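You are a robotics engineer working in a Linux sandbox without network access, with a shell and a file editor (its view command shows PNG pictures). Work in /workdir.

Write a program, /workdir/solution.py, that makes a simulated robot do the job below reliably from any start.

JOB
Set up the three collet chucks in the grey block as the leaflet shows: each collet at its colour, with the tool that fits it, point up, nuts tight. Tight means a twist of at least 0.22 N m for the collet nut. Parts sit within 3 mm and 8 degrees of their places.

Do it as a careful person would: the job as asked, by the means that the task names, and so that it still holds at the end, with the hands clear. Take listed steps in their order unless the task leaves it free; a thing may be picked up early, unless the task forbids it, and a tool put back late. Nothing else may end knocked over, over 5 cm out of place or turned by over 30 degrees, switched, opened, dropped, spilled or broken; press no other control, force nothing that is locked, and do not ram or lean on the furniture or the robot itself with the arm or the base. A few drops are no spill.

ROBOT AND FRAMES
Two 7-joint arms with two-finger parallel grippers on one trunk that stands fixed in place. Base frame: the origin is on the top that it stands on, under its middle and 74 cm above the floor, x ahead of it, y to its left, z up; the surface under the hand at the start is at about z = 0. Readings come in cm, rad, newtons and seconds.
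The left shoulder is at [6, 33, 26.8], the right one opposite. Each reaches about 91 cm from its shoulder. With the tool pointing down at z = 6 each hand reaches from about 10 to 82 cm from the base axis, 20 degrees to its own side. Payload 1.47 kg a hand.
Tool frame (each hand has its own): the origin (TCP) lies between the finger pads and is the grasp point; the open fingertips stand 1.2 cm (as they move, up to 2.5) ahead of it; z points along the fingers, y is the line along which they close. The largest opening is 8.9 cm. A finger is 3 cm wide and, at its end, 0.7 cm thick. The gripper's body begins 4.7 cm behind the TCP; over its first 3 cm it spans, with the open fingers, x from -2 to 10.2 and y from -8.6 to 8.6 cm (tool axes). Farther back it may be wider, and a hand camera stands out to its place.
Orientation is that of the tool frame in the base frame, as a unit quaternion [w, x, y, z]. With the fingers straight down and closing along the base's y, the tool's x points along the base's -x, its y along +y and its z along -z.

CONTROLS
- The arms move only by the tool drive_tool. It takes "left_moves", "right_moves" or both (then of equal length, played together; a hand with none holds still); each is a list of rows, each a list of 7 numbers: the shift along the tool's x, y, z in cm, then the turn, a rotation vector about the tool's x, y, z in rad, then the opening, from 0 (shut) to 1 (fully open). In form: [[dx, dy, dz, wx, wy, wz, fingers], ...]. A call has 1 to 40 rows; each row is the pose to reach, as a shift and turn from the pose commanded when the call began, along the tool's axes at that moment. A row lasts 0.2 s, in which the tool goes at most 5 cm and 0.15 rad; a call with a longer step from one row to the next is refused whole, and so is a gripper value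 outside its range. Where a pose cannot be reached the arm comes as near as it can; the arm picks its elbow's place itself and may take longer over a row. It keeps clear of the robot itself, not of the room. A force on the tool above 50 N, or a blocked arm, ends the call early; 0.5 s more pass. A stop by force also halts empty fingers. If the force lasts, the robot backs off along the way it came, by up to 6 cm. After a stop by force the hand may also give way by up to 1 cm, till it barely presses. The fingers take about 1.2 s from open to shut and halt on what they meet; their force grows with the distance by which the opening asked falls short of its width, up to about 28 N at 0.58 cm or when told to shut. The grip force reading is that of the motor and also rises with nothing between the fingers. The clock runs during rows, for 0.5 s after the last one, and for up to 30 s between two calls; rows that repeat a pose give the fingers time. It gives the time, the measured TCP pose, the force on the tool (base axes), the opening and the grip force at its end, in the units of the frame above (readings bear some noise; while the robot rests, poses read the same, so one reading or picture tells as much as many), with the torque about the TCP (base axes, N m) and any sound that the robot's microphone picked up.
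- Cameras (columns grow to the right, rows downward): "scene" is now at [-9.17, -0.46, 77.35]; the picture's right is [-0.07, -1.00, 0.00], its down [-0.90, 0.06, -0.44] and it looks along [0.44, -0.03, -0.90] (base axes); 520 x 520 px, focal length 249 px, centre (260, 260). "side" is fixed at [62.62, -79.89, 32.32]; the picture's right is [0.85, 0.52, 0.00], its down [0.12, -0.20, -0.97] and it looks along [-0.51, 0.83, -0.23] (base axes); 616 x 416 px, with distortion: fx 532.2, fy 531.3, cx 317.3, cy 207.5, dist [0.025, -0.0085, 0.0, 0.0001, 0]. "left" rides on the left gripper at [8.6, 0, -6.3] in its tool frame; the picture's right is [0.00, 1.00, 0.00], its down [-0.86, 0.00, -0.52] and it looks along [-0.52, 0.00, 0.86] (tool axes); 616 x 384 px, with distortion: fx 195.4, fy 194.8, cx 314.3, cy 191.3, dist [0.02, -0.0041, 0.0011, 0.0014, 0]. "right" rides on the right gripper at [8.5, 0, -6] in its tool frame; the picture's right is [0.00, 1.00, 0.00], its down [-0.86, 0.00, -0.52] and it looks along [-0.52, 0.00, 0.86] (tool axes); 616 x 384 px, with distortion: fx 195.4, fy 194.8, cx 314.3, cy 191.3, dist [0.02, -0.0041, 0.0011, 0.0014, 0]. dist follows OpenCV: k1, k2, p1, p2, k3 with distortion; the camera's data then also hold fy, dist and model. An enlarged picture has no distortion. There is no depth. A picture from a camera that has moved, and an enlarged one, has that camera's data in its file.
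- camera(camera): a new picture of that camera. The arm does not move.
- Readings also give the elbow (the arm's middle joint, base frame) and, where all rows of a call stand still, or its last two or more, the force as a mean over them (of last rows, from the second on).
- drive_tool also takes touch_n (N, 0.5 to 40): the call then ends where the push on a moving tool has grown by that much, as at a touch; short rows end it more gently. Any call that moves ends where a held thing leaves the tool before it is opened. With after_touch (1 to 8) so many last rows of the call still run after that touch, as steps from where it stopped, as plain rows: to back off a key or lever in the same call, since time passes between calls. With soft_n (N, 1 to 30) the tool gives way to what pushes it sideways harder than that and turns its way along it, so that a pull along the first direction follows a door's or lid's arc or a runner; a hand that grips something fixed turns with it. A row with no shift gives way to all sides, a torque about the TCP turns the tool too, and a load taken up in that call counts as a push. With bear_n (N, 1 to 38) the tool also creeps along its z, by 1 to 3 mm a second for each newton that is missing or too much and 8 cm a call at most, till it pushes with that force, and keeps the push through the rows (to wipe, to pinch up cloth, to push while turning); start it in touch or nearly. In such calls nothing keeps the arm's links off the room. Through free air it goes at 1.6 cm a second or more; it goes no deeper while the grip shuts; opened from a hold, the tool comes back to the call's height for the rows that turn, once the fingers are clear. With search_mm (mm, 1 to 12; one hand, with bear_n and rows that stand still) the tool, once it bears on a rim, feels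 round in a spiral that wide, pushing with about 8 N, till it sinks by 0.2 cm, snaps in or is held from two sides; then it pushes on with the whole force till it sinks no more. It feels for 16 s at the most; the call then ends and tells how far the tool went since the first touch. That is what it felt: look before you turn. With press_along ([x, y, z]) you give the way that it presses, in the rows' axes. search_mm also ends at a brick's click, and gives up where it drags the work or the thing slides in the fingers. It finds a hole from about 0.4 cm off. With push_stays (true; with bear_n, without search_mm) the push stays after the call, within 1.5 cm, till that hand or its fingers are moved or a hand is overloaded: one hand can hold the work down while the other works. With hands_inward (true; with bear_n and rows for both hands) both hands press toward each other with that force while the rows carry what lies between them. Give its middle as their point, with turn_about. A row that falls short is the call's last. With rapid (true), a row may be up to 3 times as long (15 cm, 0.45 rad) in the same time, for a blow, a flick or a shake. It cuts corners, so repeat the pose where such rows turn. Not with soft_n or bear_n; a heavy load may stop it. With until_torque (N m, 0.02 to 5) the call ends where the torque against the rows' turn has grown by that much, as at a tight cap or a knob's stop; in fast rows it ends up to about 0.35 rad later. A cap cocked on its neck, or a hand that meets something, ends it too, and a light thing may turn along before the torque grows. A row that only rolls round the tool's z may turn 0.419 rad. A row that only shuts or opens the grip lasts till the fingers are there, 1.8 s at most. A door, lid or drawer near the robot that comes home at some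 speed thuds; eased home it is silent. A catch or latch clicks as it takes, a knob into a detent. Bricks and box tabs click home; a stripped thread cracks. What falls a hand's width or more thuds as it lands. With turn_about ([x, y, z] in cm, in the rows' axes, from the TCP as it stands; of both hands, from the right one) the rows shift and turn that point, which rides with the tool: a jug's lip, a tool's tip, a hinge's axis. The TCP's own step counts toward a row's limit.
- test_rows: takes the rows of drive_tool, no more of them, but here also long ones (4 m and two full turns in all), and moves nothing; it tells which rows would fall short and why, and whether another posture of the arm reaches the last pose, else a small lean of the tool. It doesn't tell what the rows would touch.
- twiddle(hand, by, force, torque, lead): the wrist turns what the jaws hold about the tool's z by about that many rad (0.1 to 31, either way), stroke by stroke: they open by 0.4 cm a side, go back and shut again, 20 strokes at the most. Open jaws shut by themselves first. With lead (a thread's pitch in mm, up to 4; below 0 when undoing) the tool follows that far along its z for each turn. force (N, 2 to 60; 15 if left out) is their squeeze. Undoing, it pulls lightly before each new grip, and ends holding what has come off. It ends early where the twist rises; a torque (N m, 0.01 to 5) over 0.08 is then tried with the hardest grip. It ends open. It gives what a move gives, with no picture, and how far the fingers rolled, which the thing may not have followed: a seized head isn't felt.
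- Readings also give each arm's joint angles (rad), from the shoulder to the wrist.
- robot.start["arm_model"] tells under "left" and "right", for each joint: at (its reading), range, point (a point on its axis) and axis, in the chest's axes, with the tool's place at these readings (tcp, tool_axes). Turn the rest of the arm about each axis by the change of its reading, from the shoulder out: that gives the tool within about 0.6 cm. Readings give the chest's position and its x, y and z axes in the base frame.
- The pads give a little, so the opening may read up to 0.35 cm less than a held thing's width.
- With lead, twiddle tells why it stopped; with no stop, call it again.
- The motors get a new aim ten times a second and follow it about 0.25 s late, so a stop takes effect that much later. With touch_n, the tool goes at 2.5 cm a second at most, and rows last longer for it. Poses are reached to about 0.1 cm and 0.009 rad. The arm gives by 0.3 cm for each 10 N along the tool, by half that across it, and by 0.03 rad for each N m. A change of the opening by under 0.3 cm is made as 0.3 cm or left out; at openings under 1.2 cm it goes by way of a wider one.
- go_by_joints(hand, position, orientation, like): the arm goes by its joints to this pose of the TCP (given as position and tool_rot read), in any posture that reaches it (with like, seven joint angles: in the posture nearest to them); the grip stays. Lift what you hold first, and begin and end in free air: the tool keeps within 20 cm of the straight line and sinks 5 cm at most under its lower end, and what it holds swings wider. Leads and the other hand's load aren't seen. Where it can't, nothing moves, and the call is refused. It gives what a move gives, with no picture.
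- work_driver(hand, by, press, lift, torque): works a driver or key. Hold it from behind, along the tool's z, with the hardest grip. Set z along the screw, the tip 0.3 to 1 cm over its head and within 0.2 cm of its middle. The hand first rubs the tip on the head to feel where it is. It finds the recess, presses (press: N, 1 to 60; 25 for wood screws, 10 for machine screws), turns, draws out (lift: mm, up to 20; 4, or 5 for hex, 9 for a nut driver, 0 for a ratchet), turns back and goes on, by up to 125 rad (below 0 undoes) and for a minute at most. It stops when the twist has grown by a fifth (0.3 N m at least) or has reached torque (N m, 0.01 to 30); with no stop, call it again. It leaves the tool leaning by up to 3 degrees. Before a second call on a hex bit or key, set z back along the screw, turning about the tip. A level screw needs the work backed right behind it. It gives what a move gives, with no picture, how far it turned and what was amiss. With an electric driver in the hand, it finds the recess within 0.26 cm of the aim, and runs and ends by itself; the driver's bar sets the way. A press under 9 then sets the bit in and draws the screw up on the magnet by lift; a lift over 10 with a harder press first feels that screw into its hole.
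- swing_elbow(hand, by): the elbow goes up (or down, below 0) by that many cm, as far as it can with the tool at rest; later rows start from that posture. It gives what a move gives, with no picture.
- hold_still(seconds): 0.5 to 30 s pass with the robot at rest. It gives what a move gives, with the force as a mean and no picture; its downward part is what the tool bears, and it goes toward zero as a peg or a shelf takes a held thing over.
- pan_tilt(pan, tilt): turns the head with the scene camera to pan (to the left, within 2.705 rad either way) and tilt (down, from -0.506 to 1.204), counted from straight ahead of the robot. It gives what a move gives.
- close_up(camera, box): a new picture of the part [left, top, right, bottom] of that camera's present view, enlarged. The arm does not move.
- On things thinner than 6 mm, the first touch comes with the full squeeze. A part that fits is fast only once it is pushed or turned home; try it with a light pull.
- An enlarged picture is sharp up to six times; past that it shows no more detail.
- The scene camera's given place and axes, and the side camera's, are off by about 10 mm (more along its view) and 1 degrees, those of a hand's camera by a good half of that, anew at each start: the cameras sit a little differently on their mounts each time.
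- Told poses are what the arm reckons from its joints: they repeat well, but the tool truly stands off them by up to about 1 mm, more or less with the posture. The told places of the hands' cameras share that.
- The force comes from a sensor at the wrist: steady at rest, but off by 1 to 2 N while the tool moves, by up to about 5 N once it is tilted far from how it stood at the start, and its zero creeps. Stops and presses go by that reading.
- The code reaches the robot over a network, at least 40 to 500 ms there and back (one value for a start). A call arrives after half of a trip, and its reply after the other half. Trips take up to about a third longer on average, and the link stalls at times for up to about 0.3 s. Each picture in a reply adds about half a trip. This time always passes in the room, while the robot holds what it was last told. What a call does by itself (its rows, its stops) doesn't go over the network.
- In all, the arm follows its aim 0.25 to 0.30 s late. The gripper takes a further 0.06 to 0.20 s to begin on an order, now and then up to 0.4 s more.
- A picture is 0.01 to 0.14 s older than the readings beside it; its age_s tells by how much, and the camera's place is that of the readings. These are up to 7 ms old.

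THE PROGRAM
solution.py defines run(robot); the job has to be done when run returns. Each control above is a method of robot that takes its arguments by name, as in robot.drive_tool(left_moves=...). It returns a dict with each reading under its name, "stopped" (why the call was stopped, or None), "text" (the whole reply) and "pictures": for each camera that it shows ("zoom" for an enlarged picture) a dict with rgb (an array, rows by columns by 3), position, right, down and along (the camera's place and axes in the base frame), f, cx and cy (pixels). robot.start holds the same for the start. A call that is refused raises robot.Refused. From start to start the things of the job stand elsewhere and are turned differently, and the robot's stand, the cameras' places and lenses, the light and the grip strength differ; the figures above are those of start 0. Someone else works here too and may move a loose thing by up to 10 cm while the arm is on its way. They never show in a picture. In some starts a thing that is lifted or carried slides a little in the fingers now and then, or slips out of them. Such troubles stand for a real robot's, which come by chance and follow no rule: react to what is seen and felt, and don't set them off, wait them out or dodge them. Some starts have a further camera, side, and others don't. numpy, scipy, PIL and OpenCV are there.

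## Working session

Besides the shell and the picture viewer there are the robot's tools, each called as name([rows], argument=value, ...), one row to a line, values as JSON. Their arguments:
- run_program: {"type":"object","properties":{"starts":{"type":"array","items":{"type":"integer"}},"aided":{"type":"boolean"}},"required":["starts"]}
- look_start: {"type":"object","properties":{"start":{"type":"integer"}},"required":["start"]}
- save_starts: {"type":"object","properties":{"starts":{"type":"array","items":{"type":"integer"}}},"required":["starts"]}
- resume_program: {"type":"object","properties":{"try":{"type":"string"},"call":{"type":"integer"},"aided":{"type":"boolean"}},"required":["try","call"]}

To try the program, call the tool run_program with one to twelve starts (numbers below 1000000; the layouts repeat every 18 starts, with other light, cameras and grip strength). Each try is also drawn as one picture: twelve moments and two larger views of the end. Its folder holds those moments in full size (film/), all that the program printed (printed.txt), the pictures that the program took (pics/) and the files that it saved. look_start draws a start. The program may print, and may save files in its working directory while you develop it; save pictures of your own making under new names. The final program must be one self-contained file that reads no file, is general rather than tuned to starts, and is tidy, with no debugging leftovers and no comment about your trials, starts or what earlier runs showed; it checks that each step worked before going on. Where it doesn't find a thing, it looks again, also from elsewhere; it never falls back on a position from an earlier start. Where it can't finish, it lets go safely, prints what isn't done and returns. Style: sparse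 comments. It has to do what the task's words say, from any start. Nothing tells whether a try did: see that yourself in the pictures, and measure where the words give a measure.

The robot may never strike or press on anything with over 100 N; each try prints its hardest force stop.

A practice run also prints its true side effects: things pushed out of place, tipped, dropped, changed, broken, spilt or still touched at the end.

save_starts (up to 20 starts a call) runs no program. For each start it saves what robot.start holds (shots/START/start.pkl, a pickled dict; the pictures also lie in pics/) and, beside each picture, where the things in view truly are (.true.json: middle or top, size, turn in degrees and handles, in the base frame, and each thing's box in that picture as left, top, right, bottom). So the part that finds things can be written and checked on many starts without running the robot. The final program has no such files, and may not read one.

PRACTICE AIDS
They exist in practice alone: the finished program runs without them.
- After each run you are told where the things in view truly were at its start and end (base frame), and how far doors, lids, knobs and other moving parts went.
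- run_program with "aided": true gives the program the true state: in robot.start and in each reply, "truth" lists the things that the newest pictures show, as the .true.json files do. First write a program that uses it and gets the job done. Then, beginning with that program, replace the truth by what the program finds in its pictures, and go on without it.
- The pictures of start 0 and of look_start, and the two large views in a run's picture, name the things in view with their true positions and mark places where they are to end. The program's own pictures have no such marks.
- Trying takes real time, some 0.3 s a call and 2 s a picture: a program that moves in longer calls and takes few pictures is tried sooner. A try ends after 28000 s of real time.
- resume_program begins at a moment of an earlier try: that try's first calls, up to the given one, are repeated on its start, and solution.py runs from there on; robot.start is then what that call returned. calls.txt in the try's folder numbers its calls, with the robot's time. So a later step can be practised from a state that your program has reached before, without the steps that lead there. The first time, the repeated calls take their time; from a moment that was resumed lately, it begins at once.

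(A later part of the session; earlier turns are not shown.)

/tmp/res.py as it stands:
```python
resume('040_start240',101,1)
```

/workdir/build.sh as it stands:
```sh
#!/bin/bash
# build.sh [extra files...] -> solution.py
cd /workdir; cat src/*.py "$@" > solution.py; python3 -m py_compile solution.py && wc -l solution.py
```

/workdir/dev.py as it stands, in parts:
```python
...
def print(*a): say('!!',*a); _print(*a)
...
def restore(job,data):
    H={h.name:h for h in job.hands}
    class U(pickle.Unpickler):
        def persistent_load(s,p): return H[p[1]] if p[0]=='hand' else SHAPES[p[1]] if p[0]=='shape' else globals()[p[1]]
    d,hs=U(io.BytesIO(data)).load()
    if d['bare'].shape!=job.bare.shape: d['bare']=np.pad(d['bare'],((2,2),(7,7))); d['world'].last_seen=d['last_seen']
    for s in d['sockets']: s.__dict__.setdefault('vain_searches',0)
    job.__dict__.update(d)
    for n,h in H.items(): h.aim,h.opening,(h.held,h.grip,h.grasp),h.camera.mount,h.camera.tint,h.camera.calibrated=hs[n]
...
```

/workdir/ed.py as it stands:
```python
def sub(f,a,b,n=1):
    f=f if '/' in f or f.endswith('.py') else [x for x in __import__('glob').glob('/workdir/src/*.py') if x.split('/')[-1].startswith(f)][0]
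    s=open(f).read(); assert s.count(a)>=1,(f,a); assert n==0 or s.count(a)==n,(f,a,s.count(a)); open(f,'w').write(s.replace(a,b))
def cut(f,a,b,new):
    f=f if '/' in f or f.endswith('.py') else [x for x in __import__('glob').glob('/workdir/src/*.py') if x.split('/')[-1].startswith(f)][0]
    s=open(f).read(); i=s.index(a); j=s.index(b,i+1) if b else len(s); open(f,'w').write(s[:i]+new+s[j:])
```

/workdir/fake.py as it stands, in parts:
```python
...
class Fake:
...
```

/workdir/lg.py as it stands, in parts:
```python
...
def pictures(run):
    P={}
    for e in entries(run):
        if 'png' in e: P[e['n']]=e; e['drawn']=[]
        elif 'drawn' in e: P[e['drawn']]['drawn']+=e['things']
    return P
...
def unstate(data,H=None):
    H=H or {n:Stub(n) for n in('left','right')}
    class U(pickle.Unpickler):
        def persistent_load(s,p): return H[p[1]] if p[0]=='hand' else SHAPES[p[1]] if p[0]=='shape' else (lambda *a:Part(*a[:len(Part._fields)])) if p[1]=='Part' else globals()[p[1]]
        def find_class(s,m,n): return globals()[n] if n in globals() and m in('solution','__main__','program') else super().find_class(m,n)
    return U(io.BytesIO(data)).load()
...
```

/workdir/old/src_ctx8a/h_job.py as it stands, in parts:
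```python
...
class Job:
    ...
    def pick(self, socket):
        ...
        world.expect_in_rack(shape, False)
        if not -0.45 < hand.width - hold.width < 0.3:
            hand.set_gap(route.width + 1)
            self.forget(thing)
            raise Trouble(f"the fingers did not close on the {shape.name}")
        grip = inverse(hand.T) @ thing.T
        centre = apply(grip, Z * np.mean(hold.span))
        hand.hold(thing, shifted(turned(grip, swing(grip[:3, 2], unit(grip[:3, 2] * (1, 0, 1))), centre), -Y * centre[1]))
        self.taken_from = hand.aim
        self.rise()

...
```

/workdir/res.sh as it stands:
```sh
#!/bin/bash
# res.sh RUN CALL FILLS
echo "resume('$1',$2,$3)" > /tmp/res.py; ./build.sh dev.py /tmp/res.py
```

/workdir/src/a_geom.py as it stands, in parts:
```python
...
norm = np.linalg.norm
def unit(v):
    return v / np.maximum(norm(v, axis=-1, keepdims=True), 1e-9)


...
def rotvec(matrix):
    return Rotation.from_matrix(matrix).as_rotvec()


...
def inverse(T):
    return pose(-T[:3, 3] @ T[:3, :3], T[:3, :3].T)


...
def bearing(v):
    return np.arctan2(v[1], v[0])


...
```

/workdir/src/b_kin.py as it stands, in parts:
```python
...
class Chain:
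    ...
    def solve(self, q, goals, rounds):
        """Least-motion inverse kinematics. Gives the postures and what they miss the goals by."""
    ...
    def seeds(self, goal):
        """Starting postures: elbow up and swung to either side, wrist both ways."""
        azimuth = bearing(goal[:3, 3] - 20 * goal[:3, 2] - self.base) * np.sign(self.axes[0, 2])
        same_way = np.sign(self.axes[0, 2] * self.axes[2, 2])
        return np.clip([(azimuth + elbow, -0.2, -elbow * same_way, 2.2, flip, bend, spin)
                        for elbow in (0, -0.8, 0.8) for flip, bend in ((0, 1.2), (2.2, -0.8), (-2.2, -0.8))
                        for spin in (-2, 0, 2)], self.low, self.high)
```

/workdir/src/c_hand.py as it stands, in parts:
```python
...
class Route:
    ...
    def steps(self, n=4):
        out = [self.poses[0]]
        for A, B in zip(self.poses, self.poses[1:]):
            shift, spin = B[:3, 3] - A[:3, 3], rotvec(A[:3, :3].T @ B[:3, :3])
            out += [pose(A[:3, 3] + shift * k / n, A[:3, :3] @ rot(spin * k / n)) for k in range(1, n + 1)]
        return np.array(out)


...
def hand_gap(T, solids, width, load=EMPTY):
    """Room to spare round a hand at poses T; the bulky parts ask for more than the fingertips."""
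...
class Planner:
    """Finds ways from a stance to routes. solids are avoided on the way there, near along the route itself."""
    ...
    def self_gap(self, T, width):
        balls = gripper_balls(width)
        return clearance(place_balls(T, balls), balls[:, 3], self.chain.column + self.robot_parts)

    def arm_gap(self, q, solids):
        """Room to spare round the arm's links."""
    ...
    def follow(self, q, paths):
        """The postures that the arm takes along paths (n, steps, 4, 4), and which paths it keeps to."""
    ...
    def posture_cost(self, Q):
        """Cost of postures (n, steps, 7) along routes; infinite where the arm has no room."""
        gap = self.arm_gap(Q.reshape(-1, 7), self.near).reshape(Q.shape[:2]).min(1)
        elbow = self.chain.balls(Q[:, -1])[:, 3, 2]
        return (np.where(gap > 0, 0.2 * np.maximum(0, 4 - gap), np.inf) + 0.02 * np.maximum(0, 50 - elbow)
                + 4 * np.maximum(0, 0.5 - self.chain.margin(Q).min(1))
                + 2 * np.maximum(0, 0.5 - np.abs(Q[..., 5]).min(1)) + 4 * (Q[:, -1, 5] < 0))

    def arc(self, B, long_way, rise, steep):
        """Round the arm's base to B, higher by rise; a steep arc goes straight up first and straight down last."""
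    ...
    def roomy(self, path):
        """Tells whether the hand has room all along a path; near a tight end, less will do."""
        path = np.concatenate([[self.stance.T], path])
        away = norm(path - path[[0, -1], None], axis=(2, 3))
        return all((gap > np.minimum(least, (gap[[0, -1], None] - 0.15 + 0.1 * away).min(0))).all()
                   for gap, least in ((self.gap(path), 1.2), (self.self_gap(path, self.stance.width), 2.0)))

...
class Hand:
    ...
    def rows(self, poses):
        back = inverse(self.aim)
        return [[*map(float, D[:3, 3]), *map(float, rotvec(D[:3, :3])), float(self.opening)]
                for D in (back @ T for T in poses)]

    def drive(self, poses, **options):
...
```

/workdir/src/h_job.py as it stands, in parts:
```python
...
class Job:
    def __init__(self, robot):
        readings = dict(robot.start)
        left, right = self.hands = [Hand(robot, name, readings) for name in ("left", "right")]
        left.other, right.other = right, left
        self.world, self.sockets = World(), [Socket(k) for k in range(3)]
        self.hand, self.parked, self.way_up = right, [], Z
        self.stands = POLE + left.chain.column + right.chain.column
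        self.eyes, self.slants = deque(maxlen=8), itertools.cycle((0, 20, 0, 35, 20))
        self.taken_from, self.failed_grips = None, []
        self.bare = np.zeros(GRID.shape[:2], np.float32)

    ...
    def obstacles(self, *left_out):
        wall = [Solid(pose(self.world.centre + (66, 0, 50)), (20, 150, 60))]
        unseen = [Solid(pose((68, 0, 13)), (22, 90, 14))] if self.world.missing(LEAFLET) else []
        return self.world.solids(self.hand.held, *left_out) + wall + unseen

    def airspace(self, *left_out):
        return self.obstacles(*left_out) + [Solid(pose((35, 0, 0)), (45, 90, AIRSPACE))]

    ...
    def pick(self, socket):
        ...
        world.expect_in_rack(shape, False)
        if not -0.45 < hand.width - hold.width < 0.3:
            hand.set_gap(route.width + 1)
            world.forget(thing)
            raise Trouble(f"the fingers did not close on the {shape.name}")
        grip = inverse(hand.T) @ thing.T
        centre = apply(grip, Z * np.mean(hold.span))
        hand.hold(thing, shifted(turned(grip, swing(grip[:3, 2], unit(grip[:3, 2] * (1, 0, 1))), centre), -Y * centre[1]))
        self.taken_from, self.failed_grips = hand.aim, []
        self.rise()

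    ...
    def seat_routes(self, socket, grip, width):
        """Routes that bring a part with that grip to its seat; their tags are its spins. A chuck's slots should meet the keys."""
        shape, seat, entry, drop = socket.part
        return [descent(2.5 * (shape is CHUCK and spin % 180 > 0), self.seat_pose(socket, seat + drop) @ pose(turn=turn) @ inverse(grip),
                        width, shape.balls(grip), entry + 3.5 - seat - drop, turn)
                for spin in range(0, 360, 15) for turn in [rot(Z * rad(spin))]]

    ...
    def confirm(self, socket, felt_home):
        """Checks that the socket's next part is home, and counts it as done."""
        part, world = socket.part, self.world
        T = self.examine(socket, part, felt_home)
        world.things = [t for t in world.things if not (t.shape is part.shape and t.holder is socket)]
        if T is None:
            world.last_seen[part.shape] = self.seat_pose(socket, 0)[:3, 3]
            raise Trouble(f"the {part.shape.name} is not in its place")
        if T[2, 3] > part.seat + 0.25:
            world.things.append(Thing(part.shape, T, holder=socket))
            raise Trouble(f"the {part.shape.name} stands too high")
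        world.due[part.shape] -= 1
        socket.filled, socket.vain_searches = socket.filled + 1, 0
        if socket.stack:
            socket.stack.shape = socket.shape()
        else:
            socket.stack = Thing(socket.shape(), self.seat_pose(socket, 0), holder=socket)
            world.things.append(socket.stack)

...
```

```bash
cd /workdir; cp -r src old/src_ctx10a; python3 - <<'E'
from ed import *
sub('c','''        back = inverse(self.aim)
        return [[*map(float, D[:3, 3]), *map(float, rotvec(D[:3, :3])), float(self.opening)]
                for D in (back @ T for T in poses)]
''','''        """The poses as rows, whose turns run on past a half turn without a jump."""
        rows, last = [], np.zeros(3)
        for D in inverse(self.aim) @ np.array(poses):
            turn = rotvec(D[:3, :3])
            last = min((turn, turn - 2 * np.pi * unit(turn)), key=lambda option: norm(option - last))
            rows.append([*map(float, D[:3, 3]), *map(float, last), float(self.opening)])
        return rows
''')
sub('h','''        self.taken_from, self.failed_grips = hand.aim, []
''','''        self.taken_from = hand.aim
''')
sub('h','''        socket.filled, socket.vain_searches = socket.filled + 1, 0
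''','''        socket.filled, socket.vain_searches, self.tried_grips = socket.filled + 1, 0, []
''')
E
sed -i 's/failed_grips/tried_grips/g' src/h_job.py; grep -n tried_grips src/h_job.py
python3 - <<'E'
from fake import *
P=pictures('040_240'); e=P[28]
r=Fake(6); j=Job(r)
H={h.name:h for h in j.hands}
d,hs=unstate(e['state'],H); j.__dict__.update(d)
for n,h in H.items(): h.aim,h.opening,(h.held,h.grip,h.grasp),*_=hs[n]
h=j.hand; q=np.array([ 0.15,-0.07,0.89,2.13,0.06,1.06,-2.13]); q=h.chain.solve(q[None],h.aim[None],10)[0][0]
h.readings['right_joint angles']=q; h.readings['right_width']=3.05
o=h.other; qq,m=o.chain.solve(o.chain.seeds(o.aim),np.array([o.aim]*27),30); o.readings['left_joint angles']=qq[m.argmin()]; o.readings['left_position']=o.aim[:3,3]
s=j.sockets[2]; routes=j.seat_routes(s,h.grip,3.05)
p=Planner(h,h.stance,j.airspace(),j.obstacles())
for rt in routes:
    st=rt.steps(2)
    yaw=np.degrees(bearing(-rt.poses[-1][:3,0]))
    out=[]
    for lw in (0,1):
        path=p.arc(rt.poses[0],lw,0,0)
        Q,kept=p.follow(h.q[None],np.concatenate([path,rt.steps()])[None])
        out.append((p.roomy(path),kept[0],round(p.arm_gap(Q[0],p.solids).min(),1),round(p.posture_cost(Q[:,-5:])[0],1)))
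    print(round(yaw),rt.cost,'room %.1f own %.1f'%(hand_gap(st,p.near,rt.width).min(),p.self_gap(st,rt.width).min()),out,Q[0,-1])
E
```

```text
186:        self.taken_from, self.tried_grips = None, []
328:        hopeful = [t for t in things if sum(norm((G[:3, 3] - t.middle)[:2]) < 5 for G in self.tried_grips) < 4]
331:            routes = [route.dearer(2 * sum(norm(route.poses[1] - G) < 1 for G in self.tried_grips))
348:        self.tried_grips = []
393:        self.tried_grips.append(G)
588:        socket.filled, socket.vain_searches, self.tried_grips = socket.filled + 1, 0, []
-113 0.0 room 3.1 own 6.9 [(True, np.False_, np.float64(-1.0), np.float64(inf)), (True, np.False_, np.float64(-4.2), np.float64(inf))] [ 3.05 -2.02 -0.1   2.97  0.32  2.89 -3.05]
-98 2.5 room 3.3 own 5.5 [(True, np.False_, np.float64(-1.2), np.float64(inf)), (True, np.False_, np.float64(-5.5), np.float64(inf))] [ 3.05 -2.02 -0.06  3.02  0.38  2.84 -3.05]
-83 2.5 room 3.4 own 4.6 [(True, np.False_, np.float64(-1.3), np.float64(inf)), (True, np.False_, np.float64(-6.7), np.float64(inf))] [ 3.05 -2.02 -0.02  3.07  0.42  2.79 -3.05]
-68 2.5 room 3.2 own 4.4 [(True, np.False_, np.float64(-1.4), np.float64(inf)), (True, np.False_, np.float64(-7.7), np.float64(inf))] [ 3.05 -2.02 -0.01  3.12  0.42  2.73 -3.05]
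-53 2.5 room 3.0 own 4.9 [(True, np.False_, np.float64(-1.5), np.float64(inf)), (True, np.False_, np.float64(-8.6), np.float64(inf))] [ 3.05 -2.02 -0.02  3.16  0.41  2.68 -3.05]
-38 2.5 room 2.9 own 6.0 [(True, np.False_, np.float64(-1.5), np.float64(inf)), (True, np.False_, np.float64(-8.9), np.float64(inf))] [ 3.05 -2.02 -0.08  3.16  0.37  2.63 -3.05]
-23 2.5 room 2.6 own 4.9 [(True, np.False_, np.float64(-1.6), np.float64(inf)), (True, np.False_, np.float64(-9.4), np.float64(inf))] [ 3.05 -2.02 -0.22  3.16  0.28  2.59 -3.05]
-8 2.5 room 2.6 own 2.8 [(True, np.False_, np.float64(-1.9), np.float64(inf)), (True, np.False_, np.float64(-10.4), np.float64(inf))] [ 3.05 -2.02 -0.52  3.16  0.15  2.59 -3.05]
7 2.5 room 2.7 own 1.3 [(True, np.False_, np.float64(-3.4), np.float64(inf)), (True, np.True_, np.float64(-3.4), np.float64(inf))] [-0.64 -1.82  1.    3.06  1.02  1.86  2.46]
22 2.5 room 2.6 own 0.9 [(True, np.False_, np.float64(-3.8), np.float64(inf)), (True, np.True_, np.float64(-3.8), np.float64(inf))] [-0.61 -1.77  0.98  3.06  1.    1.82  2.23]
37 2.5 room 2.8 own 1.7 [(True, np.False_, np.float64(-3.0), np.float64(inf)), (True, np.True_, np.float64(-3.0), np.float64(inf))] [-0.57 -1.73  0.97  3.07  0.98  1.77  1.99]
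52 2.5 room 3.0 own 3.5 [(True, np.False_, np.float64(-1.5), np.float64(inf)), (True, np.True_, np.float64(-1.3), np.float64(inf))] [-0.54 -1.69  0.95  3.07  0.96  1.72  1.76]
67 0.0 room 3.1 own 5.7 [(True, np.False_, np.float64(0.6), np.float64(3.2)), (True, np.True_, np.float64(0.7), np.float64(2.8))] [-0.5  -1.64  0.93  3.08  0.93  1.68  1.53]
82 2.5 room 3.3 own 5.6 [(True, np.False_, np.float64(-3.5), np.float64(3.0)), (True, np.True_, np.float64(0.6), np.float64(2.8))] [-0.47 -1.6   0.9   3.08  0.91  1.64  1.3 ]
97 2.5 room 3.4 own 4.6 [(True, np.False_, np.float64(-3.5), np.float64(3.0)), (True, np.True_, np.float64(0.4), np.float64(2.8))] [-0.43 -1.56  0.88  3.09  0.88  1.6   1.06]
112 2.5 room 3.2 own 4.4 [(True, np.False_, np.float64(-3.5), np.float64(3.1)), (True, np.True_, np.float64(0.3), np.float64(2.9))] [-0.39 -1.52  0.85  3.09  0.85  1.56  0.83]
127 2.5 room 3.0 own 4.9 [(True, np.False_, np.float64(-3.5), np.float64(3.2)), (True, np.False_, np.float64(0.1), np.float64(2.9))] [-0.36 -1.49  0.82  3.1   0.82  1.52  0.6 ]
142 2.5 room 2.8 own 6.0 [(True, np.False_, np.float64(-3.5), np.float64(inf)), (True, np.False_, np.float64(-0.0), np.float64(inf))] [-0.32 -1.45  0.79  3.11  0.79  1.48  0.37]
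157 2.5 room 2.6 own 7.5 [(True, np.False_, np.float64(-3.5), np.float64(inf)), (True, np.False_, np.float64(-0.2), np.float64(inf))] [-0.28 -1.42  0.76  3.11  0.75  1.45  0.14]
172 2.5 room 2.6 own 7.1 [(True, np.False_, np.float64(-3.5), np.float64(inf)), (True, np.False_, np.float64(-0.3), np.float64(inf))] [-0.25 -1.39  0.72  3.12  0.72  1.41 -0.09]
-173 2.5 room 2.7 own 6.7 [(True, np.False_, np.float64(-0.5), np.float64(inf)), (True, np.False_, np.float64(-3.5), np.float64(inf))] [ 3.05 -2.02 -0.15  2.84 -0.16  2.99 -3.05]
-158 2.5 room 2.6 own 6.6 [(True, np.False_, np.float64(-0.6), np.float64(inf)), (True, np.False_, np.float64(-3.5), np.float64(inf))] [ 3.05 -2.02 -0.15  2.85 -0.01  2.98 -3.05]
-143 2.5 room 2.8 own 6.8 [(True, np.False_, np.float64(-0.8), np.float64(inf)), (True, np.False_, np.float64(-3.5), np.float64(inf))] [ 3.05 -2.02 -0.14  2.88  0.12  2.96 -3.05]
-128 2.5 room 3.0 own 7.3 [(True, np.False_, np.float64(-0.9), np.float64(inf)), (True, np.False_, np.float64(-3.5), np.float64(inf))] [ 3.05 -2.02 -0.12  2.92  0.23  2.93 -3.05]
```

```bash
cd /workdir; python3 - <<'E'
from ed import *
sub('dev.py',"    job.__dict__.update(d)","    d.setdefault('tried_grips',[]); job.__dict__.update(d)")
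E
./res.sh 040_start240 101 2
```

```text
2239 solution.py
```

resume_program(try="040_start240", call=101, aided=true)

```text
start 240: the program ran to its end; ended at 361 s after 40 calls; force stops 0; side effects: none; picture: runs/042_start240/film.png
truly, at the start (base frame, cm): collet chuck middle [14.9, 21.7, 2.1], turned -119.0 degrees; red collet middle [17.6, -40.6, 1.7], turned 27.0 degrees; gold drill middle [36.7, -33.1, 4.9], turned -72.0 degrees; collet chuck middle [28.4, 6.3, 4.8], turned 23.0 degrees; blue collet middle [17.5, -50.2, 1.7], turned -7.0 degrees; silver reamer middle [38.2, -37.7, 4.9], turned -72.0 degrees; collet chuck middle [32.0, -7.5, 4.8], turned -98.0 degrees; yellow collet middle [4.2, -19.7, 1.7], turned 110.0 degrees; black tap middle [35.2, -28.5, 4.9], turned -72.0 degrees; collet nut middle [28.0, -32.7, 1.0], turned 98.0 degrees; collet nut middle [22.9, -40.7, 1.0], turned -6.0 degrees; collet nut middle [26.7, -52.7, 1.0], turned 160.0 degrees; drill block middle [36.7, -33.1, 1.5], turned -72.0 degrees; collet chuck leaflet middle [55.5, -12.3, 13.3], turned -97.0 degrees; chuck carrier block middle [15.4, 7.4, 2.7], turned -81.0 degrees
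truly, at the end (base frame, cm): collet chuck middle [22.0, -12.5, 5.5], turned -89.0 degrees; red collet middle [21.9, -12.5, 9.6], turned 88.0 degrees; gold drill middle [36.7, -33.1, 4.9], turned -72.0 degrees; collet chuck middle [22.0, -27.5, 5.5], turned 89.0 degrees; blue collet middle [17.5, -50.2, 1.7], turned -7.0 degrees; silver reamer middle [38.2, -37.7, 4.9], turned -72.0 degrees; collet chuck middle [22.0, -20.0, 5.5], turned 90.0 degrees; yellow collet middle [4.2, -19.7, 1.7], turned 110.0 degrees; black tap middle [35.2, -28.5, 4.9], turned -72.0 degrees; collet nut middle [28.0, -32.7, 1.0], turned 98.0 degrees; collet nut middle [22.9, -40.7, 1.0], turned -6.0 degrees; collet nut middle [26.7, -52.7, 1.0], turned 160.0 degrees
Stopped: dev stop.
Not done: gold drill at red, nut at red, blue collet at blue, silver reamer at blue, nut at blue, yellow collet at yellow, black tap at yellow, nut at yellow, tightening at red, tightening at blue, tightening at yellow.
```

```bash
cd /workdir; (OMP_NUM_THREADS=1 python3 fake.py 0,1,2,3,4,5,6,7,8 > /tmp/fa.txt 2>&1 &); (OMP_NUM_THREADS=1 python3 fake.py 9,10,11,12,13,14,15,16,17 > /tmp/fb.txt 2>&1 &); cat src/d_see.py src/e_shapes.py
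```

```text
# ---------------------------------------------------------------- pictures

TABLE, HOLE, DARK, SLATE, STEEL, BRIGHT, RED, BLUE, YELLOW, GOLD, WOOD, FLANK, PAPER, UNKNOWN = range(14)
SHADES = np.array([(1, 1, 1), (.1, .1, .1), (.3, .27, .32), (.5, .55, .7), (1.05, 1, 1.05), (1.8, 1.6, 1.7),
                   (1.7, .5, .5), (.5, .7, 1.6), (1.9, 1.4, .3), (1.2, .7, .1), (1.4, 1, .65), (.8, .55, .32),
                   (1.6, 1.5, 1.4), (1, 1, 1)])
COLOURED = (RED, BLUE, YELLOW, GOLD, WOOD, FLANK)


def ramp(x, zero, one):
    return np.clip((x - zero) / (one - zero), 0, 1)


def hues(tones):
    """Lightness, redness and blueness on a log scale."""
    r, g, b = np.moveaxis(np.log(tones + 0.06) - np.log(1.06), -1, 0).astype(np.float32)
    return (r + g + b) / 3, r - g, b - g


def likeness(tones, burnt):
    """For each material, how much each pixel (given relative to the table's colour) looks like it."""
    light, a, b = hues(tones)
    chroma = np.hypot(a, b)
    grey, black = ramp(chroma, 0.28, 0.18), ramp(light, -0.7, -1.05)
    white = burnt * grey * ramp(light, 0.1, 0.2)
    table = ramp(chroma, 0.075, 0.04) * (1 - black) * ramp(light, 0.55, 0.35) * (1 - white)
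    cream = ramp(a - b, 0.03, 0.06) * ramp(chroma, 0.2, 0.14) * ramp(light, -0.6, -0.3)
    bluish = ramp(b, 0.035, 0.07) * grey
    dark = np.maximum(black * grey, bluish * ramp(light, -0.05, -0.3) * ramp(a, -0.04, 0))
    warm = ramp(-b, 0.1, 0.2) * ramp(a, 0.03, 0.1) * ramp(a + b, 0.45, 0.25)
    golden = ramp(-b - a, 0.15, 0.35)
    wood = warm * (1 - golden) * ramp(a, 0.1, 0.17)
    return np.array([
        table, ramp(light, -0.4, -0.8), dark,
        np.maximum(black * grey, bluish * ramp(light, 0.3, 0.1) * ramp(a, 0.06, 0.02)),
        np.maximum(grey * (1 - 0.3 * table - 0.6 * dark), 0.4 * wood), grey * (0.4 + 0.6 * ramp(light, 0, 0.35)),
        ramp(a + b, 0.2, 0.45) * ramp(a, 0.2, 0.35), ramp(b, 0.24, 0.36), warm * golden, warm * golden,
        *[np.maximum(wood, 0.4 * black)] * 2, np.clip(cream + white, 0.45, 1) * (1 - table), 1 + 0 * table], np.float32)


def fill(image, uv, value):
    cv2.fillConvexPoly(image, np.round(np.clip(uv, -2e4, 2e4) * 16).astype(np.int32), int(value), shift=4)


def picture_pose(picture):
    axes = np.transpose([picture["right"], picture["down"], picture["along"]])
    return pose(picture["position"], Rotation.from_matrix(axes).as_matrix())


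class Lens:
    """A pinhole camera at pose T (x to the right, y down, z along the view)."""

    def __init__(self, T, f, centre, size):
        self.T, self.f, self.centre, self.size = T, f, np.array(centre, float), np.array(size)

    def pixels(self, seen):
        return self.centre + self.f * seen[..., :2] / np.maximum(seen[..., 2:], 0.5)

    def project(self, points):
        return self.pixels(apply(inverse(self.T), points))

    def at_height(self, uv, z):
        uv = (np.asarray(uv, float) - self.centre) / self.f
        rays = np.concatenate([uv, np.ones_like(uv[..., :1])], -1) @ self.T[:3, :3].T
        return self.T[:3, 3] + rays * (z - self.T[2, 3]) / np.minimum(rays[..., 2:], -0.02)

    def scale(self, point):
        """Pixels for each cm at that point."""
        return self.f / max(0.5, apply(inverse(self.T), point)[2])

    def inside(self, uv, border=0):
        return ((uv >= border) & (uv <= self.size - 1 - border)).all(-1)

    def grid(self):
        return np.stack(np.meshgrid(*map(np.arange, self.size)), -1)


class View(Lens):
    """An undistorted picture whose colours are taken relative to the table's."""

    def __init__(self, picture, camera, tool, width, robot_solids):
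        self.rgb = np.asarray(picture["rgb"], np.float32)
        super().__init__(tool @ camera.mount, picture["f"], (picture["cx"] - 0.5, picture["cy"] - 0.5), self.rgb.shape[1::-1])
        self.camera, self.tool, self.width = camera, tool, width
        balls = gripper_balls(width)[:-4]
        self.robot = [Solid(s.T, s.half, s.slack + 0.5) for s in robot_solids]
        self.robot += [Solid.ball(apply(tool, b[:3]), b[3] + 0.25) for b in balls]
        self.blocked = self.covered(self.robot)
        smooth = cv2.GaussianBlur(self.rgb, (0, 0), 0.9)
        self.ground = self.at_height(self.grid(), 0)
        ahead, aside = np.abs(self.ground[..., 0] - 30), np.abs(self.ground[..., 1])
        if camera.tint is None:
            camera.tint = commonest_colour(smooth[(ahead < 25) & (aside < 55)])
        light, a, b = hues(smooth / camera.tint)
        bare = (ahead < 40) & (aside < 90) & (np.hypot(a, b) < 0.03) & (np.abs(light) < 0.6) & (smooth.max(2) < 245)
        tint = np.median(smooth[bare], 0) if bare.mean() > 0.1 else camera.tint
        self.tones = (self.rgb / tint).astype(np.float32)
        self.likeness = likeness(smooth / tint, ramp(smooth.max(2), 238, 250))

    def covered(self, solids):
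        image, back = np.zeros(self.size[::-1], np.uint8), inverse(self.T)
        for solid in solids:
            seen = apply(back, solid.corners())
            seen = seen[seen[:, 2] > np.maximum(0.5, 0.05 * norm(seen, axis=1))]
            if len(seen) > 2:
                fill(image, cv2.convexHull(self.pixels(seen).astype(np.float32))[:, 0], 1)
        return image > 0

    def linkage(self):
        """The pixels that the links behind the fingers may cover."""
        tip, pad = tip_reach(self.width), self.width / 2
        return self.covered([Solid(self.tool @ pose((0, side * (pad + 2.2), tip - 5.9)), (1.9, 1.9, 2.3)) for side in (-1, 1)])

    def error_at(self, point):
        """How well this picture tells the place of a thing there."""
        ray = point - self.T[:3, 3]
        return 0.008 * max(0, norm(ray) - 10) * norm(ray) / max(1, abs(ray[2])) + 0.6 / self.scale(point) + (not self.camera.calibrated)


def commonest_colour(pixels):
    pixels = pixels[pixels.min(1) > 45]
    _, a, b = hues(pixels / 130)
    counts, *bounds = np.histogram2d(a, b, 80, [(-0.4, 0.4)] * 2)
    i, j = np.unravel_index(cv2.GaussianBlur(counts, (0, 0), 1).argmax(), counts.shape)
    return np.median(pixels[np.hypot(a - bounds[0][i] - 0.005, b - bounds[1][j] - 0.005) < 0.025], 0)


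class Camera:
    """A hand's camera; mount is its pose in the tool frame."""

    def __init__(self, hand):
        self.hand, self.full = hand, hand.robot.start["pictures"][hand.name]
        self.mount = inverse(hand.T) @ picture_pose(self.full)
        self.tint, self.calibrated = None, False

    def take(self, points):
        """A picture, enlarged so that it just holds the points."""
        hand, full = self.hand, self.full
        size = np.array(full["rgb"].shape[1::-1])
        uv = np.clip(Lens(hand.T @ self.mount, full["f"], (full["cx"], full["cy"]), size).project(points), 0, size)
        half = size * np.clip(((np.ptp(uv, axis=0) + 14) / size).max() / 2, 1 / 12, 1 / 2)
        centre = np.clip((uv.min(0) + uv.max(0)) / 2, half, size - half)
        box = [int(round(v)) for v in (*(centre - half), *(centre + half))]
        picture = hand.robot.close_up(camera=hand.name, box=box)["pictures"]["zoom"]
        return View(picture, self, hand.T, hand.width, hand.arm() + hand.other.body() + POLE)

    def calibrate(self, table_point):
        self.take(around(table_point, 22))
        views = []
        for width in (1.5, 5, OPENING):
            self.hand.set_gap(width)
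            self.hand.rest()
            views.append(self.take(apply(self.hand.T, 1.2 * fingers_shape(width).corners + SPHERE[::4, None] * 0.6).reshape(-1, 3)))
            views[-1].width = width
        mount, support = mount_from_fingers(views, self.mount)
        if support > 0.7:
            self.mount, self.calibrated = mount, True


# ---------------------------------------------------------------- what the things look like

def circle(z, radius, y=0.0):
    angles = np.linspace(0, 2 * np.pi, 48, endpoint=False)
    return np.stack([radius * np.cos(angles), y + radius * np.sin(angles), z + 0 * angles], 1)


def lathe(material, *profile):
    return material, np.vstack([circle(z, radius) for z, radius in profile]), None


def disc(material, z, radius, side=1, y=0.0):
    return material, circle(z, radius, y), side * Z


def box(material, xs, ys, zs, normal=None):
    return material, np.array(list(itertools.product(xs, ys, zs)), float), normal


class Shape:
    """Convex pieces (material, corners, normal if flat) stacked along z, with the foot at the origin.

    key is the material to search for. bulk lists (pose, half sizes) of the solids that fill the shape."""

    def __init__(self, name, key, pieces, bulk=None, count=1):
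        self.name, self.key, self.pieces, self.count = name, key, pieces, count
        self.corners = np.vstack([piece[1] for piece in pieces])
        low, high = self.corners.min(0), self.corners.max(0)
        self.middle, self.length, self.radius = (low + high) / 2, high[2], high[:2].max()
        self.span = norm(self.corners - self.middle, axis=1).max()
        self.levels = np.array([piece[1][:, 2].mean() for piece in pieces]).round(3)
        self.keyed = np.vstack([corners for material, corners, _ in pieces if material == key])
        self.anchor, self.round, self.sunk = self.keyed.mean(0), bulk is None, -np.inf
        self.bulk = bulk or [(pose((0, 0, (a + b) / 2)), (radius, (b - a) / 2)) for a, b, radius in
                             {(c[:, 2].min(), c[:, 2].max(), norm(c[:, :2], axis=1).max().round(2))
                              for _, c, normal in pieces if normal is None and len(c) > 8}]

    def outlines(self, lens, seen):
        """Material, pixels and corners of each piece's outline, back to front; seen is the pose before the lens."""
        eye = inverse(seen)[:3, 3]
        for k in np.argsort(-np.abs(self.levels - eye[2]), kind="stable"):
            material, corners, normal = self.pieces[k]
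            if normal is None or normal @ unit(eye - corners[0]) > 0.05:
                points = apply(seen, corners)
                if points[:, 2].max() > 1:
                    uv = np.clip(lens.pixels(points), -2e4, 2e4)
                    hull = cv2.convexHull(uv.astype(np.float32), returnPoints=False)[:, 0]
                    yield material, uv[hull], corners[hull]

    def paint(self, image, lens, T, value=None):
        for material, uv, _ in self.outlines(lens, inverse(lens.T) @ T):
            fill(image, uv, material if value is None else value)
        return image

    def above(self, level):
        """The pieces, cut off below that level."""
        return [(material, np.column_stack([corners[:, :2], np.maximum(corners[:, 2], level)]), normal)
                for material, corners, normal in self.pieces if corners[:, 2].max() > level + 0.1]

    def balls(self, T):
        """Rows of x, y, z, radius that cover a round shape at pose T."""
        return np.array([(*apply(T @ part, z * Z), radius + 0.2) for part, (radius, half) in self.bulk
                         for z in np.linspace(-half, half, 2 * int(np.ceil(half / radius)) + 1)[1::2]])

    def cut(self, level):
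        """What shows of a round shape that is sunk up to that level."""
        if level <= 0:
            return self
        shape = Shape(self.name, self.key, self.above(level))
        shape.sunk = level + 0.02
        return shape

    def settled(self, T, floor=0.0):
        return shifted(T, Z * (floor - apply(T, self.corners)[:, 2].min()))


BLOCK_TOP, SOCKETS = 5.36, (7.5, 0, -7.5)
CARRIER_PITCH, RACK_PITCH = 6.8, 4.8


def block_shape():
    pieces = [box(SLATE, (-3.82, 3.82), (-13.9, 13.9), (0, 0.4)), box(SLATE, (-3.82, 3.82), (-11.78, 11.78), (0, BLOCK_TOP))]
    for colour, y in zip((RED, BLUE, YELLOW), SOCKETS):
        label = (y - 2.23, y + 2.23)
        pieces += [box(colour, (-3.61, -2.645), label, [BLOCK_TOP], Z), box(colour, [-3.82], label, (3.65, 4.95), -X)]
        pieces += [box(BRIGHT, (-0.67, 0.67), (y + side * 1.77, y + side * 2.72), [BLOCK_TOP + 0.82], Z) for side in (-1, 1)]
    return Shape("grey block", BLUE, pieces, [(pose((0, 0, 0.3)), (3.82, 13.9, 0.3)), (pose((0, 0, 2.7)), (3.82, 11.8, 2.7)),
                                              (pose((0, 0, 5.6)), (0.7, 10.3, 0.6))])


def chuck_shape():
    wing = np.linspace(-1, 1, 21) * np.arccos(0.805 / 2.3)
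    flange = [(DARK, np.array([(side * 2.3 * np.cos(a), 2.3 * np.sin(a), z) for a in wing for z in (4.8, 6.7)]), None)
              for side in (-1, 1)] + [box(DARK, (-0.9, 0.9), (-1.63, 1.63), (4.8, 6.7))]
    nose = [lathe(DARK, (6.7, 1.51), (7, 1.51)), lathe(STEEL, (7, 1.51), (8.3, 1.51)),
            lathe(STEEL, (8.3, 1.37), (9.45, 1.34), (9.6, 1.23))]
    return Shape("chuck", DARK, [lathe(STEEL, (0, 0.88), (4.8, 1.58)), *flange, *nose], count=3)


def collet_shape(name, colour, bore):
    return Shape(name, colour, [lathe(STEEL, (0, 0.87), (0.7, 1), (2.45, 1)), lathe(colour, (2.45, 1), (3.27, 1)),
                                lathe(STEEL, (3.27, 0.98), (3.4, 0.88)), disc(colour, 3.4, 0.86),
                                disc(STEEL, 3.4, bore + 0.17), disc(HOLE, 3.4, bore + 0.06)])


def tool_shape(name, material, radius, tip):
    face = [disc(BRIGHT, 8.8, tip)] * (material == STEEL)
    return Shape(name, material, [lathe(material, (0, radius), (8.4, radius), (8.8, tip)), *face])


def wooden_shape(name, half, pitch, hole):
    x, y, z = half
    return Shape(name, WOOD, [box(FLANK, (-x, x), (-y, y), (0.25, 2 * z)), box(WOOD, (-x, x), (-y, y), [2 * z], Z)]
                 + [disc(HOLE, 2 * z, hole, y=k * pitch) for k in (-1, 0, 1) if hole], [(pose((0, 0, z)), half)])


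def fingers_shape(width):
    tip, pad = tip_reach(width) - 0.228, 0.497 * width
    layers = (1.383, 0, 0.22, 3.48, -0.105), (1.638, 0.22, 0.687, 3.5, 0), (0.836, 0.687, 1.38, 3.5, 0.89)
    return Shape("fingers", DARK, [box(DARK, (-x, x), (side * (pad + inner), side * (pad + outer)), (tip - back, tip - front))
                                   for side in (-1, 1) for x, inner, outer, back, front in layers], bulk=[None])


BLOCK, CHUCK = block_shape(), chuck_shape()
LYING_CHUCK = Shape("lying chuck", DARK, CHUCK.pieces + [disc(DARK, 9.6, 1.05)])
CARRIER = wooden_shape("chuck carrier", (2.9, 10, 2.7), CARRIER_PITCH, 1.62)
RACK = wooden_shape("drill block", (2, 7, 1.5), RACK_PITCH, 0)
TOPS = {BLOCK: (3.8, 11.8, BLOCK_TOP), CARRIER: (2.9, 10, 5.4), RACK: (2, 7, 3)}
LEAFLET = Shape("leaflet", PAPER, [(PAPER, np.array([(x, y, z) for x, z in ((-9.65, 0), (4.3, 26.4)) for y in (-21, 21)]), None)],
                [(pose((-0.9, 0, 12.3), rot(Y * 0.486)), (2, 21, 15)), (pose((4, 0, 8)), (6, 21, 8))])
BORE = Shape("empty hole", HOLE, [disc(HOLE, 2.5, 0.42)], bulk=[None])
NUT = Shape("nut", DARK, [lathe(DARK, (0, 1.88), (1.8, 1.87), (2.05, 1.74)), disc(HOLE, 2.05, 0.74), disc(HOLE, 0, 1.4, -1)],
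            count=3)
COLLETS = [collet_shape("red collet", RED, 0.42), collet_shape("blue collet", BLUE, 0.52),
           collet_shape("yellow collet", YELLOW, 0.62)]
TOOLS = [tool_shape("gold drill", GOLD, 0.4, 0.05), tool_shape("silver reamer", STEEL, 0.5, 0.38),
         tool_shape("black tap", DARK, 0.6, 0.35)]
```

```bash
cd /workdir; cat src/f_fit.py
```

```text
# ---------------------------------------------------------------- fitting shapes to pictures

def lookup(image, uv):
    uv = np.clip(np.round(uv), 0, np.array(image.shape[1::-1]) - 1).astype(int)
    return image[uv[..., 1], uv[..., 0]]


def nudge(p):
    return pose(p[:3], rot(p[3:6]))


class Edges:
    """Points on a shape's outlines, and where the picture shows an edge within reach (cm) of each."""

    def __init__(self, view, shape, seen, reach, behind=None, hidden=None):
        self.view = view
        scale = view.f / max(3.0, apply(seen, shape.middle)[2])
        self.points, self.normals, inner, outer = self.sample(view, shape, seen, behind)
        at = view.pixels(apply(seen, self.points))
        keep = view.inside(at, 4) & (inner != outer)
        if hidden is not None:
            keep &= ~lookup(hidden, at)
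        self.points, self.normals, at, inner, outer = (a[keep] for a in (self.points, self.normals, at, inner, outer))
        self.expected, self.scale, self.inner, self.outer = len(at), scale, inner, outer
        self.found, self.weights = at, np.zeros(len(at))
        if len(at):
            self.search(at, inner, outer, max(2.0, reach * scale))

    @staticmethod
    def sample(view, shape, seen, behind):
        drawn = list(shape.outlines(view, seen))
        order = np.zeros(view.size[::-1], np.uint8)
        for k, (_, uv, _) in enumerate(drawn):
            fill(order, uv, k + 1)
        materials = np.array([TABLE] + [piece[0] for piece in drawn])
        parts = []
        for k, (material, uv, corners) in enumerate(drawn):
            sides = np.roll(uv, -1, 0) - uv
            lengths = np.maximum(norm(sides, axis=1), 1e-6)
            ends = np.cumsum(lengths)
            along = np.arange(1.5, ends[-1], max(3, ends[-1] / 300))
            side = np.searchsorted(ends, along)
            share = 1 - (ends[side] - along) / lengths[side]
            points = corners[side] + share[:, None] * (np.roll(corners, -1, 0) - corners)[side]
            normals = unit(sides[side, ::-1] * (1, -1))
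            at = view.pixels(apply(seen, points))
            beyond = lookup(order, at + 2 * normals)
            outer = materials[beyond]
            if behind is not None:
                outer = np.where(beyond == 0, lookup(behind, at + 2 * normals), outer)
            keep = (lookup(order, at - 1.5 * normals) == k + 1) & (beyond <= k) & (points[:, 2] > shape.sunk)
            parts.append((points[keep], normals[keep], np.full(keep.sum(), material), outer[keep]))
        return (np.concatenate(column) for column in zip(*parts))

    def search(self, at, inner, outer, reach):
        offsets = np.arange(-reach - 4, reach + 4.01, 0.5)
        along = self.normals[:, ::-1] * (1, -1)
        profile = 0
        for aside in (-1.2, 0, 1.2):
            uv = (at[:, None] + offsets[:, None] * self.normals[:, None] + aside * along[:, None]).astype(np.float32)
            profile = profile + cv2.remap(self.view.tones, uv[..., 0], uv[..., 1], cv2.INTER_LINEAR,
                                          borderMode=cv2.BORDER_REPLICATE) / 3
        contrast = SHADES[inner] - SHADES[outer]
        coloured = np.isin(inner, COLOURED) | np.isin(outer, COLOURED)
        contrast = unit(contrast - 0.8 * coloured[:, None] * contrast.mean(1, keepdims=True))
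        drop = -2 * gaussian_filter1d(np.einsum("ntc,nc->nt", profile, contrast), 2, axis=1, order=1)
        vague = (inner == STEEL) & (outer != DARK) & ~coloured | (outer == UNKNOWN)
        drop = np.where(vague[:, None], np.abs(drop), drop)
        peaks = (drop >= np.roll(drop, 1, 1)) & (drop > np.roll(drop, -1, 1)) & (np.abs(offsets) <= reach)
        merit = np.where(peaks, np.minimum(drop, 0.12 + 0.3 * drop), 0) * np.exp(-0.7 * (offsets / reach) ** 2)
        best, rows = np.clip(merit.argmax(1), 1, len(offsets) - 2), np.arange(len(at))
        a, b, c = (drop[rows, best + k] for k in (-1, 0, 1))
        off = offsets[best] + 0.25 * np.clip((a - c) / np.minimum(a - 2 * b + c, -1e-6), -2, 2)
        self.found = at + off[:, None] * self.normals
        self.weights = np.where(merit.max(1) > 0.012, np.clip(b / 0.06, 0, 1), 0)

    def misses(self, seen):
        return ((self.view.pixels(apply(seen, self.points)) - self.found) * self.normals).sum(1)

    def support(self, seen, even=False):
        """The share of the outline that lies on edges of the picture; if even, short ends count as much as long sides."""
        on = (np.abs(self.misses(seen)) < 0.8 + 0.03 * self.scale) * np.minimum(1, 2 * self.weights)
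        if not even:
            return on.sum() / max(self.expected, 20)
        sides = np.round(np.arctan2(*self.normals.T) * 2 / np.pi).astype(int) % 4
        return (np.bincount(sides, on, 4) / np.maximum(np.bincount(sides, minlength=4), 4)).mean()


def adjust(all_edges, place, spread, p, tolerance):
    """The parameters p (expected within spread of zero) for which the pose place(p) puts the outlines on their edges."""
    def misses(q):
        return np.concatenate([edges.misses(place(q)) for edges in all_edges])

    spread = np.asarray(spread, float)
    sure = np.concatenate([edges.weights * min(1, 40 / (edges.expected + 1)) for edges in all_edges])
    for leeway in (2 * tolerance, tolerance):
        r = misses(p)
        J = np.transpose([(misses(p + 1e-3 * spread * axis) - r) / 1e-3 if s else 0 * r
                          for s, axis in zip(spread, np.eye(len(p)))])
        relative, step = p / np.maximum(spread, 1e-9), 0 * p
        for _ in range(4):
            weighted = J.T * sure / (1 + ((r + J @ step) / leeway) ** 2) / 0.5 ** 2
            step = -np.linalg.solve(weighted @ J + np.eye(len(p)), weighted @ r + relative)
        p = p + step * spread
    return p


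def fit(view, shape, place, spread, reach, masks, even=False):
    """Fits the parameters of the shape's pose place(p) to the picture. Gives them and their support."""
    p, back = np.zeros(len(spread)), inverse(view.T)
    for near in (reach, 0.7 * reach, 0.45 * reach, 0.25 * reach + 0.03, 0.1 * reach + 0.05, 0.08):
        edges = Edges(view, shape, back @ place(p), near, *masks)
        p = adjust([edges], lambda q: back @ place(q), spread, p, max(0.6, 0.3 * near * edges.scale))
    return p, edges.support(back @ place(p), even)


def fit_pose(view, shape, starts, frame, spread, reach, masks, enough=2.0, even=False):
    """The best fit from any of the starts (the likeliest first), and its support.

    spread tells how far the shape may shift along and turn about the frame's axes, and spin about its own."""
    best = 0.0, starts[0]
    for rank, start in enumerate(starts):
        def moved(p):
            return frame @ nudge(p) @ inverse(frame) @ start @ pose(turn=rot(Z * p[6]))

        p, support = fit(view, shape, moved, spread, reach, masks, even)
        if support > best[0] + 0.02 + 0.002 * rank:
            best = support, moved(p)
        if support > enough:
            break
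    return best[::-1]


def spun_to_slots(view, T):
    """The chuck's pose T, spun so that its slots lie on the edges that the picture shows round its flange."""
    light = np.log(cv2.GaussianBlur(view.tones.mean(2), (0, 0), 1) + 0.03)
    outward, eye = np.array([heading(rad(a)) for a in range(360)]), apply(inverse(T), view.T[:3, 3])
    rings = [(radius, z, side * Z) for radius in (1.85, 2.05) for z, side in ((6.7, 1), (4.8, -1))]
    shank, score = [Solid.rod(2 * Z, 9.6 * Z, 1.55)], 0
    for radius, z, normal in rings + [(2.3, 5.0, outward), (2.3, 6.5, outward)]:
        ring = radius * outward + z * Z
        rays, uv = unit(eye - ring), view.project(apply(T, ring)).astype(np.float32)
        seen = ((rays * normal).sum(1) > 0.2) & view.inside(uv, 2) & ~lookup(view.blocked, uv)
        seen &= clearance(np.linspace(ring, ring + 5 * rays, 12, axis=1), 0, shank) > 0.08
        shades = cv2.remap(light, uv[None, :, 0], uv[None, :, 1], cv2.INTER_LINEAR)[0]
        change = np.sqrt(ramp(np.abs(gaussian_filter1d(shades, 1.5, order=1, mode="wrap")), 0, 0.15))
        change = gaussian_filter1d(np.where(seen, change, 0.3), 1.5, mode="wrap")
        half = round(np.degrees(np.arcsin(0.805 / radius)))
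        score = score + sum(np.roll(change, -a) for a in (90 - half, 90 + half, 270 - half, 270 + half))
    return T @ pose(turn=rot(Z * rad(score.argmax())))


def point_forward(view, shape, T):
    """A lying tool's pose T, turned end for end if the picture shows its flutes beginning on the foot's side."""
    middle, axis = apply(T, shape.middle), T[:3, 2]
    across, angles = unit(np.cross(axis, view.T[:3, 3] - middle)), np.linspace(-1, 1, 21)[:, None]
    ring = shape.radius * (np.cos(angles) * np.cross(across, axis) + np.sin(angles) * across)
    uv = view.project(middle + np.linspace(-2.6, 2.6, 131)[:, None, None] * axis + ring).astype(np.float32)
    seen = view.inside(uv) & ~lookup(view.blocked, uv)
    light = np.log(cv2.remap(view.tones.mean(2), uv, None, cv2.INTER_LINEAR) + 0.1)
    change = np.abs(gaussian_filter1d(light, 3, axis=0, order=1) - gaussian_filter1d(light, 12, axis=0, order=1)).mean(1)
    if seen.mean() > 0.95 and change[15:50].max() > 1.3 * change[-50:-15].max():
        return T @ pose(Z * shape.length, rot(X * np.pi))
    return T


def mount_from_fingers(views, mount):
    """The camera's true pose in the tool frame, from pictures of its own fingers, and how well they bear it out."""
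    def outline(view, mount, reach):
        view.T = view.tool @ mount
        return Edges(view, fingers_shape(view.width), inverse(mount), reach, None, view.linkage())

    aside = np.arange(-1.35, 1.4, 0.15)
    shifts, score = np.array(list(itertools.product(aside, aside, np.arange(-3.25, 3.3, 0.25)))), 0
    for view in views:
        edges = outline(view, mount, 0)
        light = cv2.GaussianBlur(np.minimum(view.tones.mean(2), 0.9), (0, 0), 0.05 * edges.scale)
        uv = view.pixels(apply(inverse(mount), edges.points[::4]) - shifts[:, None])
        out = 0.1 * edges.scale * edges.normals[::4]
        score = score + ((lookup(light, uv + out) - lookup(light, uv - out)) * view.inside(uv)).mean(1)
    mount, p = mount @ pose(shifts[score.argmax()]), np.zeros(6)
    for reach in (0.2, 0.14, 0.1, 0.07, 0.06):
        all_edges = [outline(view, mount @ nudge(p), reach) for view in views]
        tolerance = max(0.5, 0.3 * reach * all_edges[0].scale)
        p = adjust(all_edges, lambda q: inverse(mount @ nudge(q)), [1] * 3 + [0.012] * 3, p, tolerance)
    return mount @ nudge(p), np.mean([edges.support(inverse(mount @ nudge(p))) for edges in all_edges])


class Evidence:
    """What each pixel tells for each material, beyond what the known things (the backdrop) account for."""

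    def __init__(self, view, backdrop):
        self.view, self.open = view, (backdrop == TABLE).astype(np.float32)
        self.gains = view.likeness - np.take_along_axis(view.likeness, backdrop[None], 0)
        self.gains = np.where(backdrop == TABLE, self.gains, np.maximum(self.gains, 0))
        self.gains[TABLE] = (view.likeness[TABLE] - 1) * self.open
        self.seen = (backdrop != UNKNOWN).astype(np.float32)

    def spots(self, shape, count, least):
        """Pixels that show most of the shape's key material."""
        size = 0.6 if shape is BLOCK else np.clip(np.ptp(shape.keyed, axis=0)[:2].min() / 3, 0.3, 4)
        height = min(shape.anchor[2], 2.5 if shape.round else 20)
        view, found = self.view, []
        blur = np.clip(size * view.scale(view.at_height(view.size / 2, height)), 1.5, 40)
        small = cv2.resize(np.maximum(self.gains[shape.key], 0), None, fx=1.5 / blur, fy=1.5 / blur, interpolation=cv2.INTER_AREA)
        small = cv2.GaussianBlur(small, (0, 0), 1.5)
        for _ in range(count):
            v, u = np.unravel_index(small.argmax(), small.shape)
            if small[v, u] < least:
                break
            found.append((np.array([u, v]) + 0.5) * blur / 1.5 - 0.5)
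            cv2.circle(small, (int(u), int(v)), 5, 0, -1)
        return found

    def match(self, shape, poses, reach):
        """The best of the poses, each shifted level by up to reach: its gain (cm2), its share of a full match, itself."""
        view, middle = self.view, np.mean([apply(T, shape.middle) for T in poses], 0)
        eye, scale = view.T[:3, 3], 28 / shape.span
        spread = max(norm(apply(T, shape.middle) - middle) for T in poses)
        half, slide = int(36 + spread * scale), int(np.ceil(reach * scale))
        aimed = pose(eye, rot(swing(view.T[:3, 2], unit(middle - eye))) @ view.T[:3, :3])
        lens = Lens(aimed, scale * norm(middle - eye), (half, half), (2 * half + 1,) * 2)
        side = 2 * (half + slide) + 1
        fine = (np.stack(np.meshgrid(*[np.arange(2 * side)] * 2, indexing="xy"), -1) - side + 0.5) / 2 / lens.f
        uv = view.project(apply(aimed, 10 * np.dstack([fine, np.ones(fine.shape[:2])]))).astype(np.float32)

        def warped(image):
            return cv2.resize(cv2.remap(image, uv, None, cv2.INTER_LINEAR), (side, side), interpolation=cv2.INTER_AREA)

        gains = {m: warped(self.gains[m]) for m in {TABLE} | {piece[0] for piece in shape.pieces}}
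        worth = {TABLE: 0.5, STEEL: 0.6, HOLE: 0.7, **dict.fromkeys((RED, BLUE, YELLOW), 2.0)}
        best = None
        for T in poses:
            stencil = shape.paint(np.zeros(lens.size, np.uint8), lens, T)
            masks = {m: stencil == m for m in gains}
            masks[TABLE] = masks[TABLE] & (cv2.dilate(stencil, np.ones((9, 9))) > 0)
            score = sum(worth.get(m, 1) * cv2.matchTemplate(gains[m], mask.astype(np.float32), cv2.TM_CCORR)
                        for m, mask in masks.items() if mask.any())
            if best is None or score.max() > best[0]:
                best = score.max(), np.unravel_index(score.argmax(), score.shape), T, masks
        gain, (v, u), T, masks = best
        window = np.s_[v:v + 2 * half + 1, u:u + 2 * half + 1]
        due = sum(worth.get(m, 1) * (0.4 if m == STEEL else 1) * mask for m, mask in masks.items() if m != TABLE)
        shown = (due * warped(self.open)[window]).sum() / due.sum()
        centre = apply(T, shape.middle)
        moved = lens.at_height(lens.project(centre) + (u - slide, v - slide), centre[2])
        seen, bare = ((due * warped(image)[window]).sum() / due.sum() for image in (self.seen, self.gains[TABLE] + self.open))
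        return Match(shape, shifted(T, moved - centre), gain / scale ** 2, gain / due.sum() / max(shown, 0.5),
                     seen, bare, -gains[TABLE][window][masks[TABLE]].mean())


Match = namedtuple("Match", "shape T gain share seen bare clutter")
```

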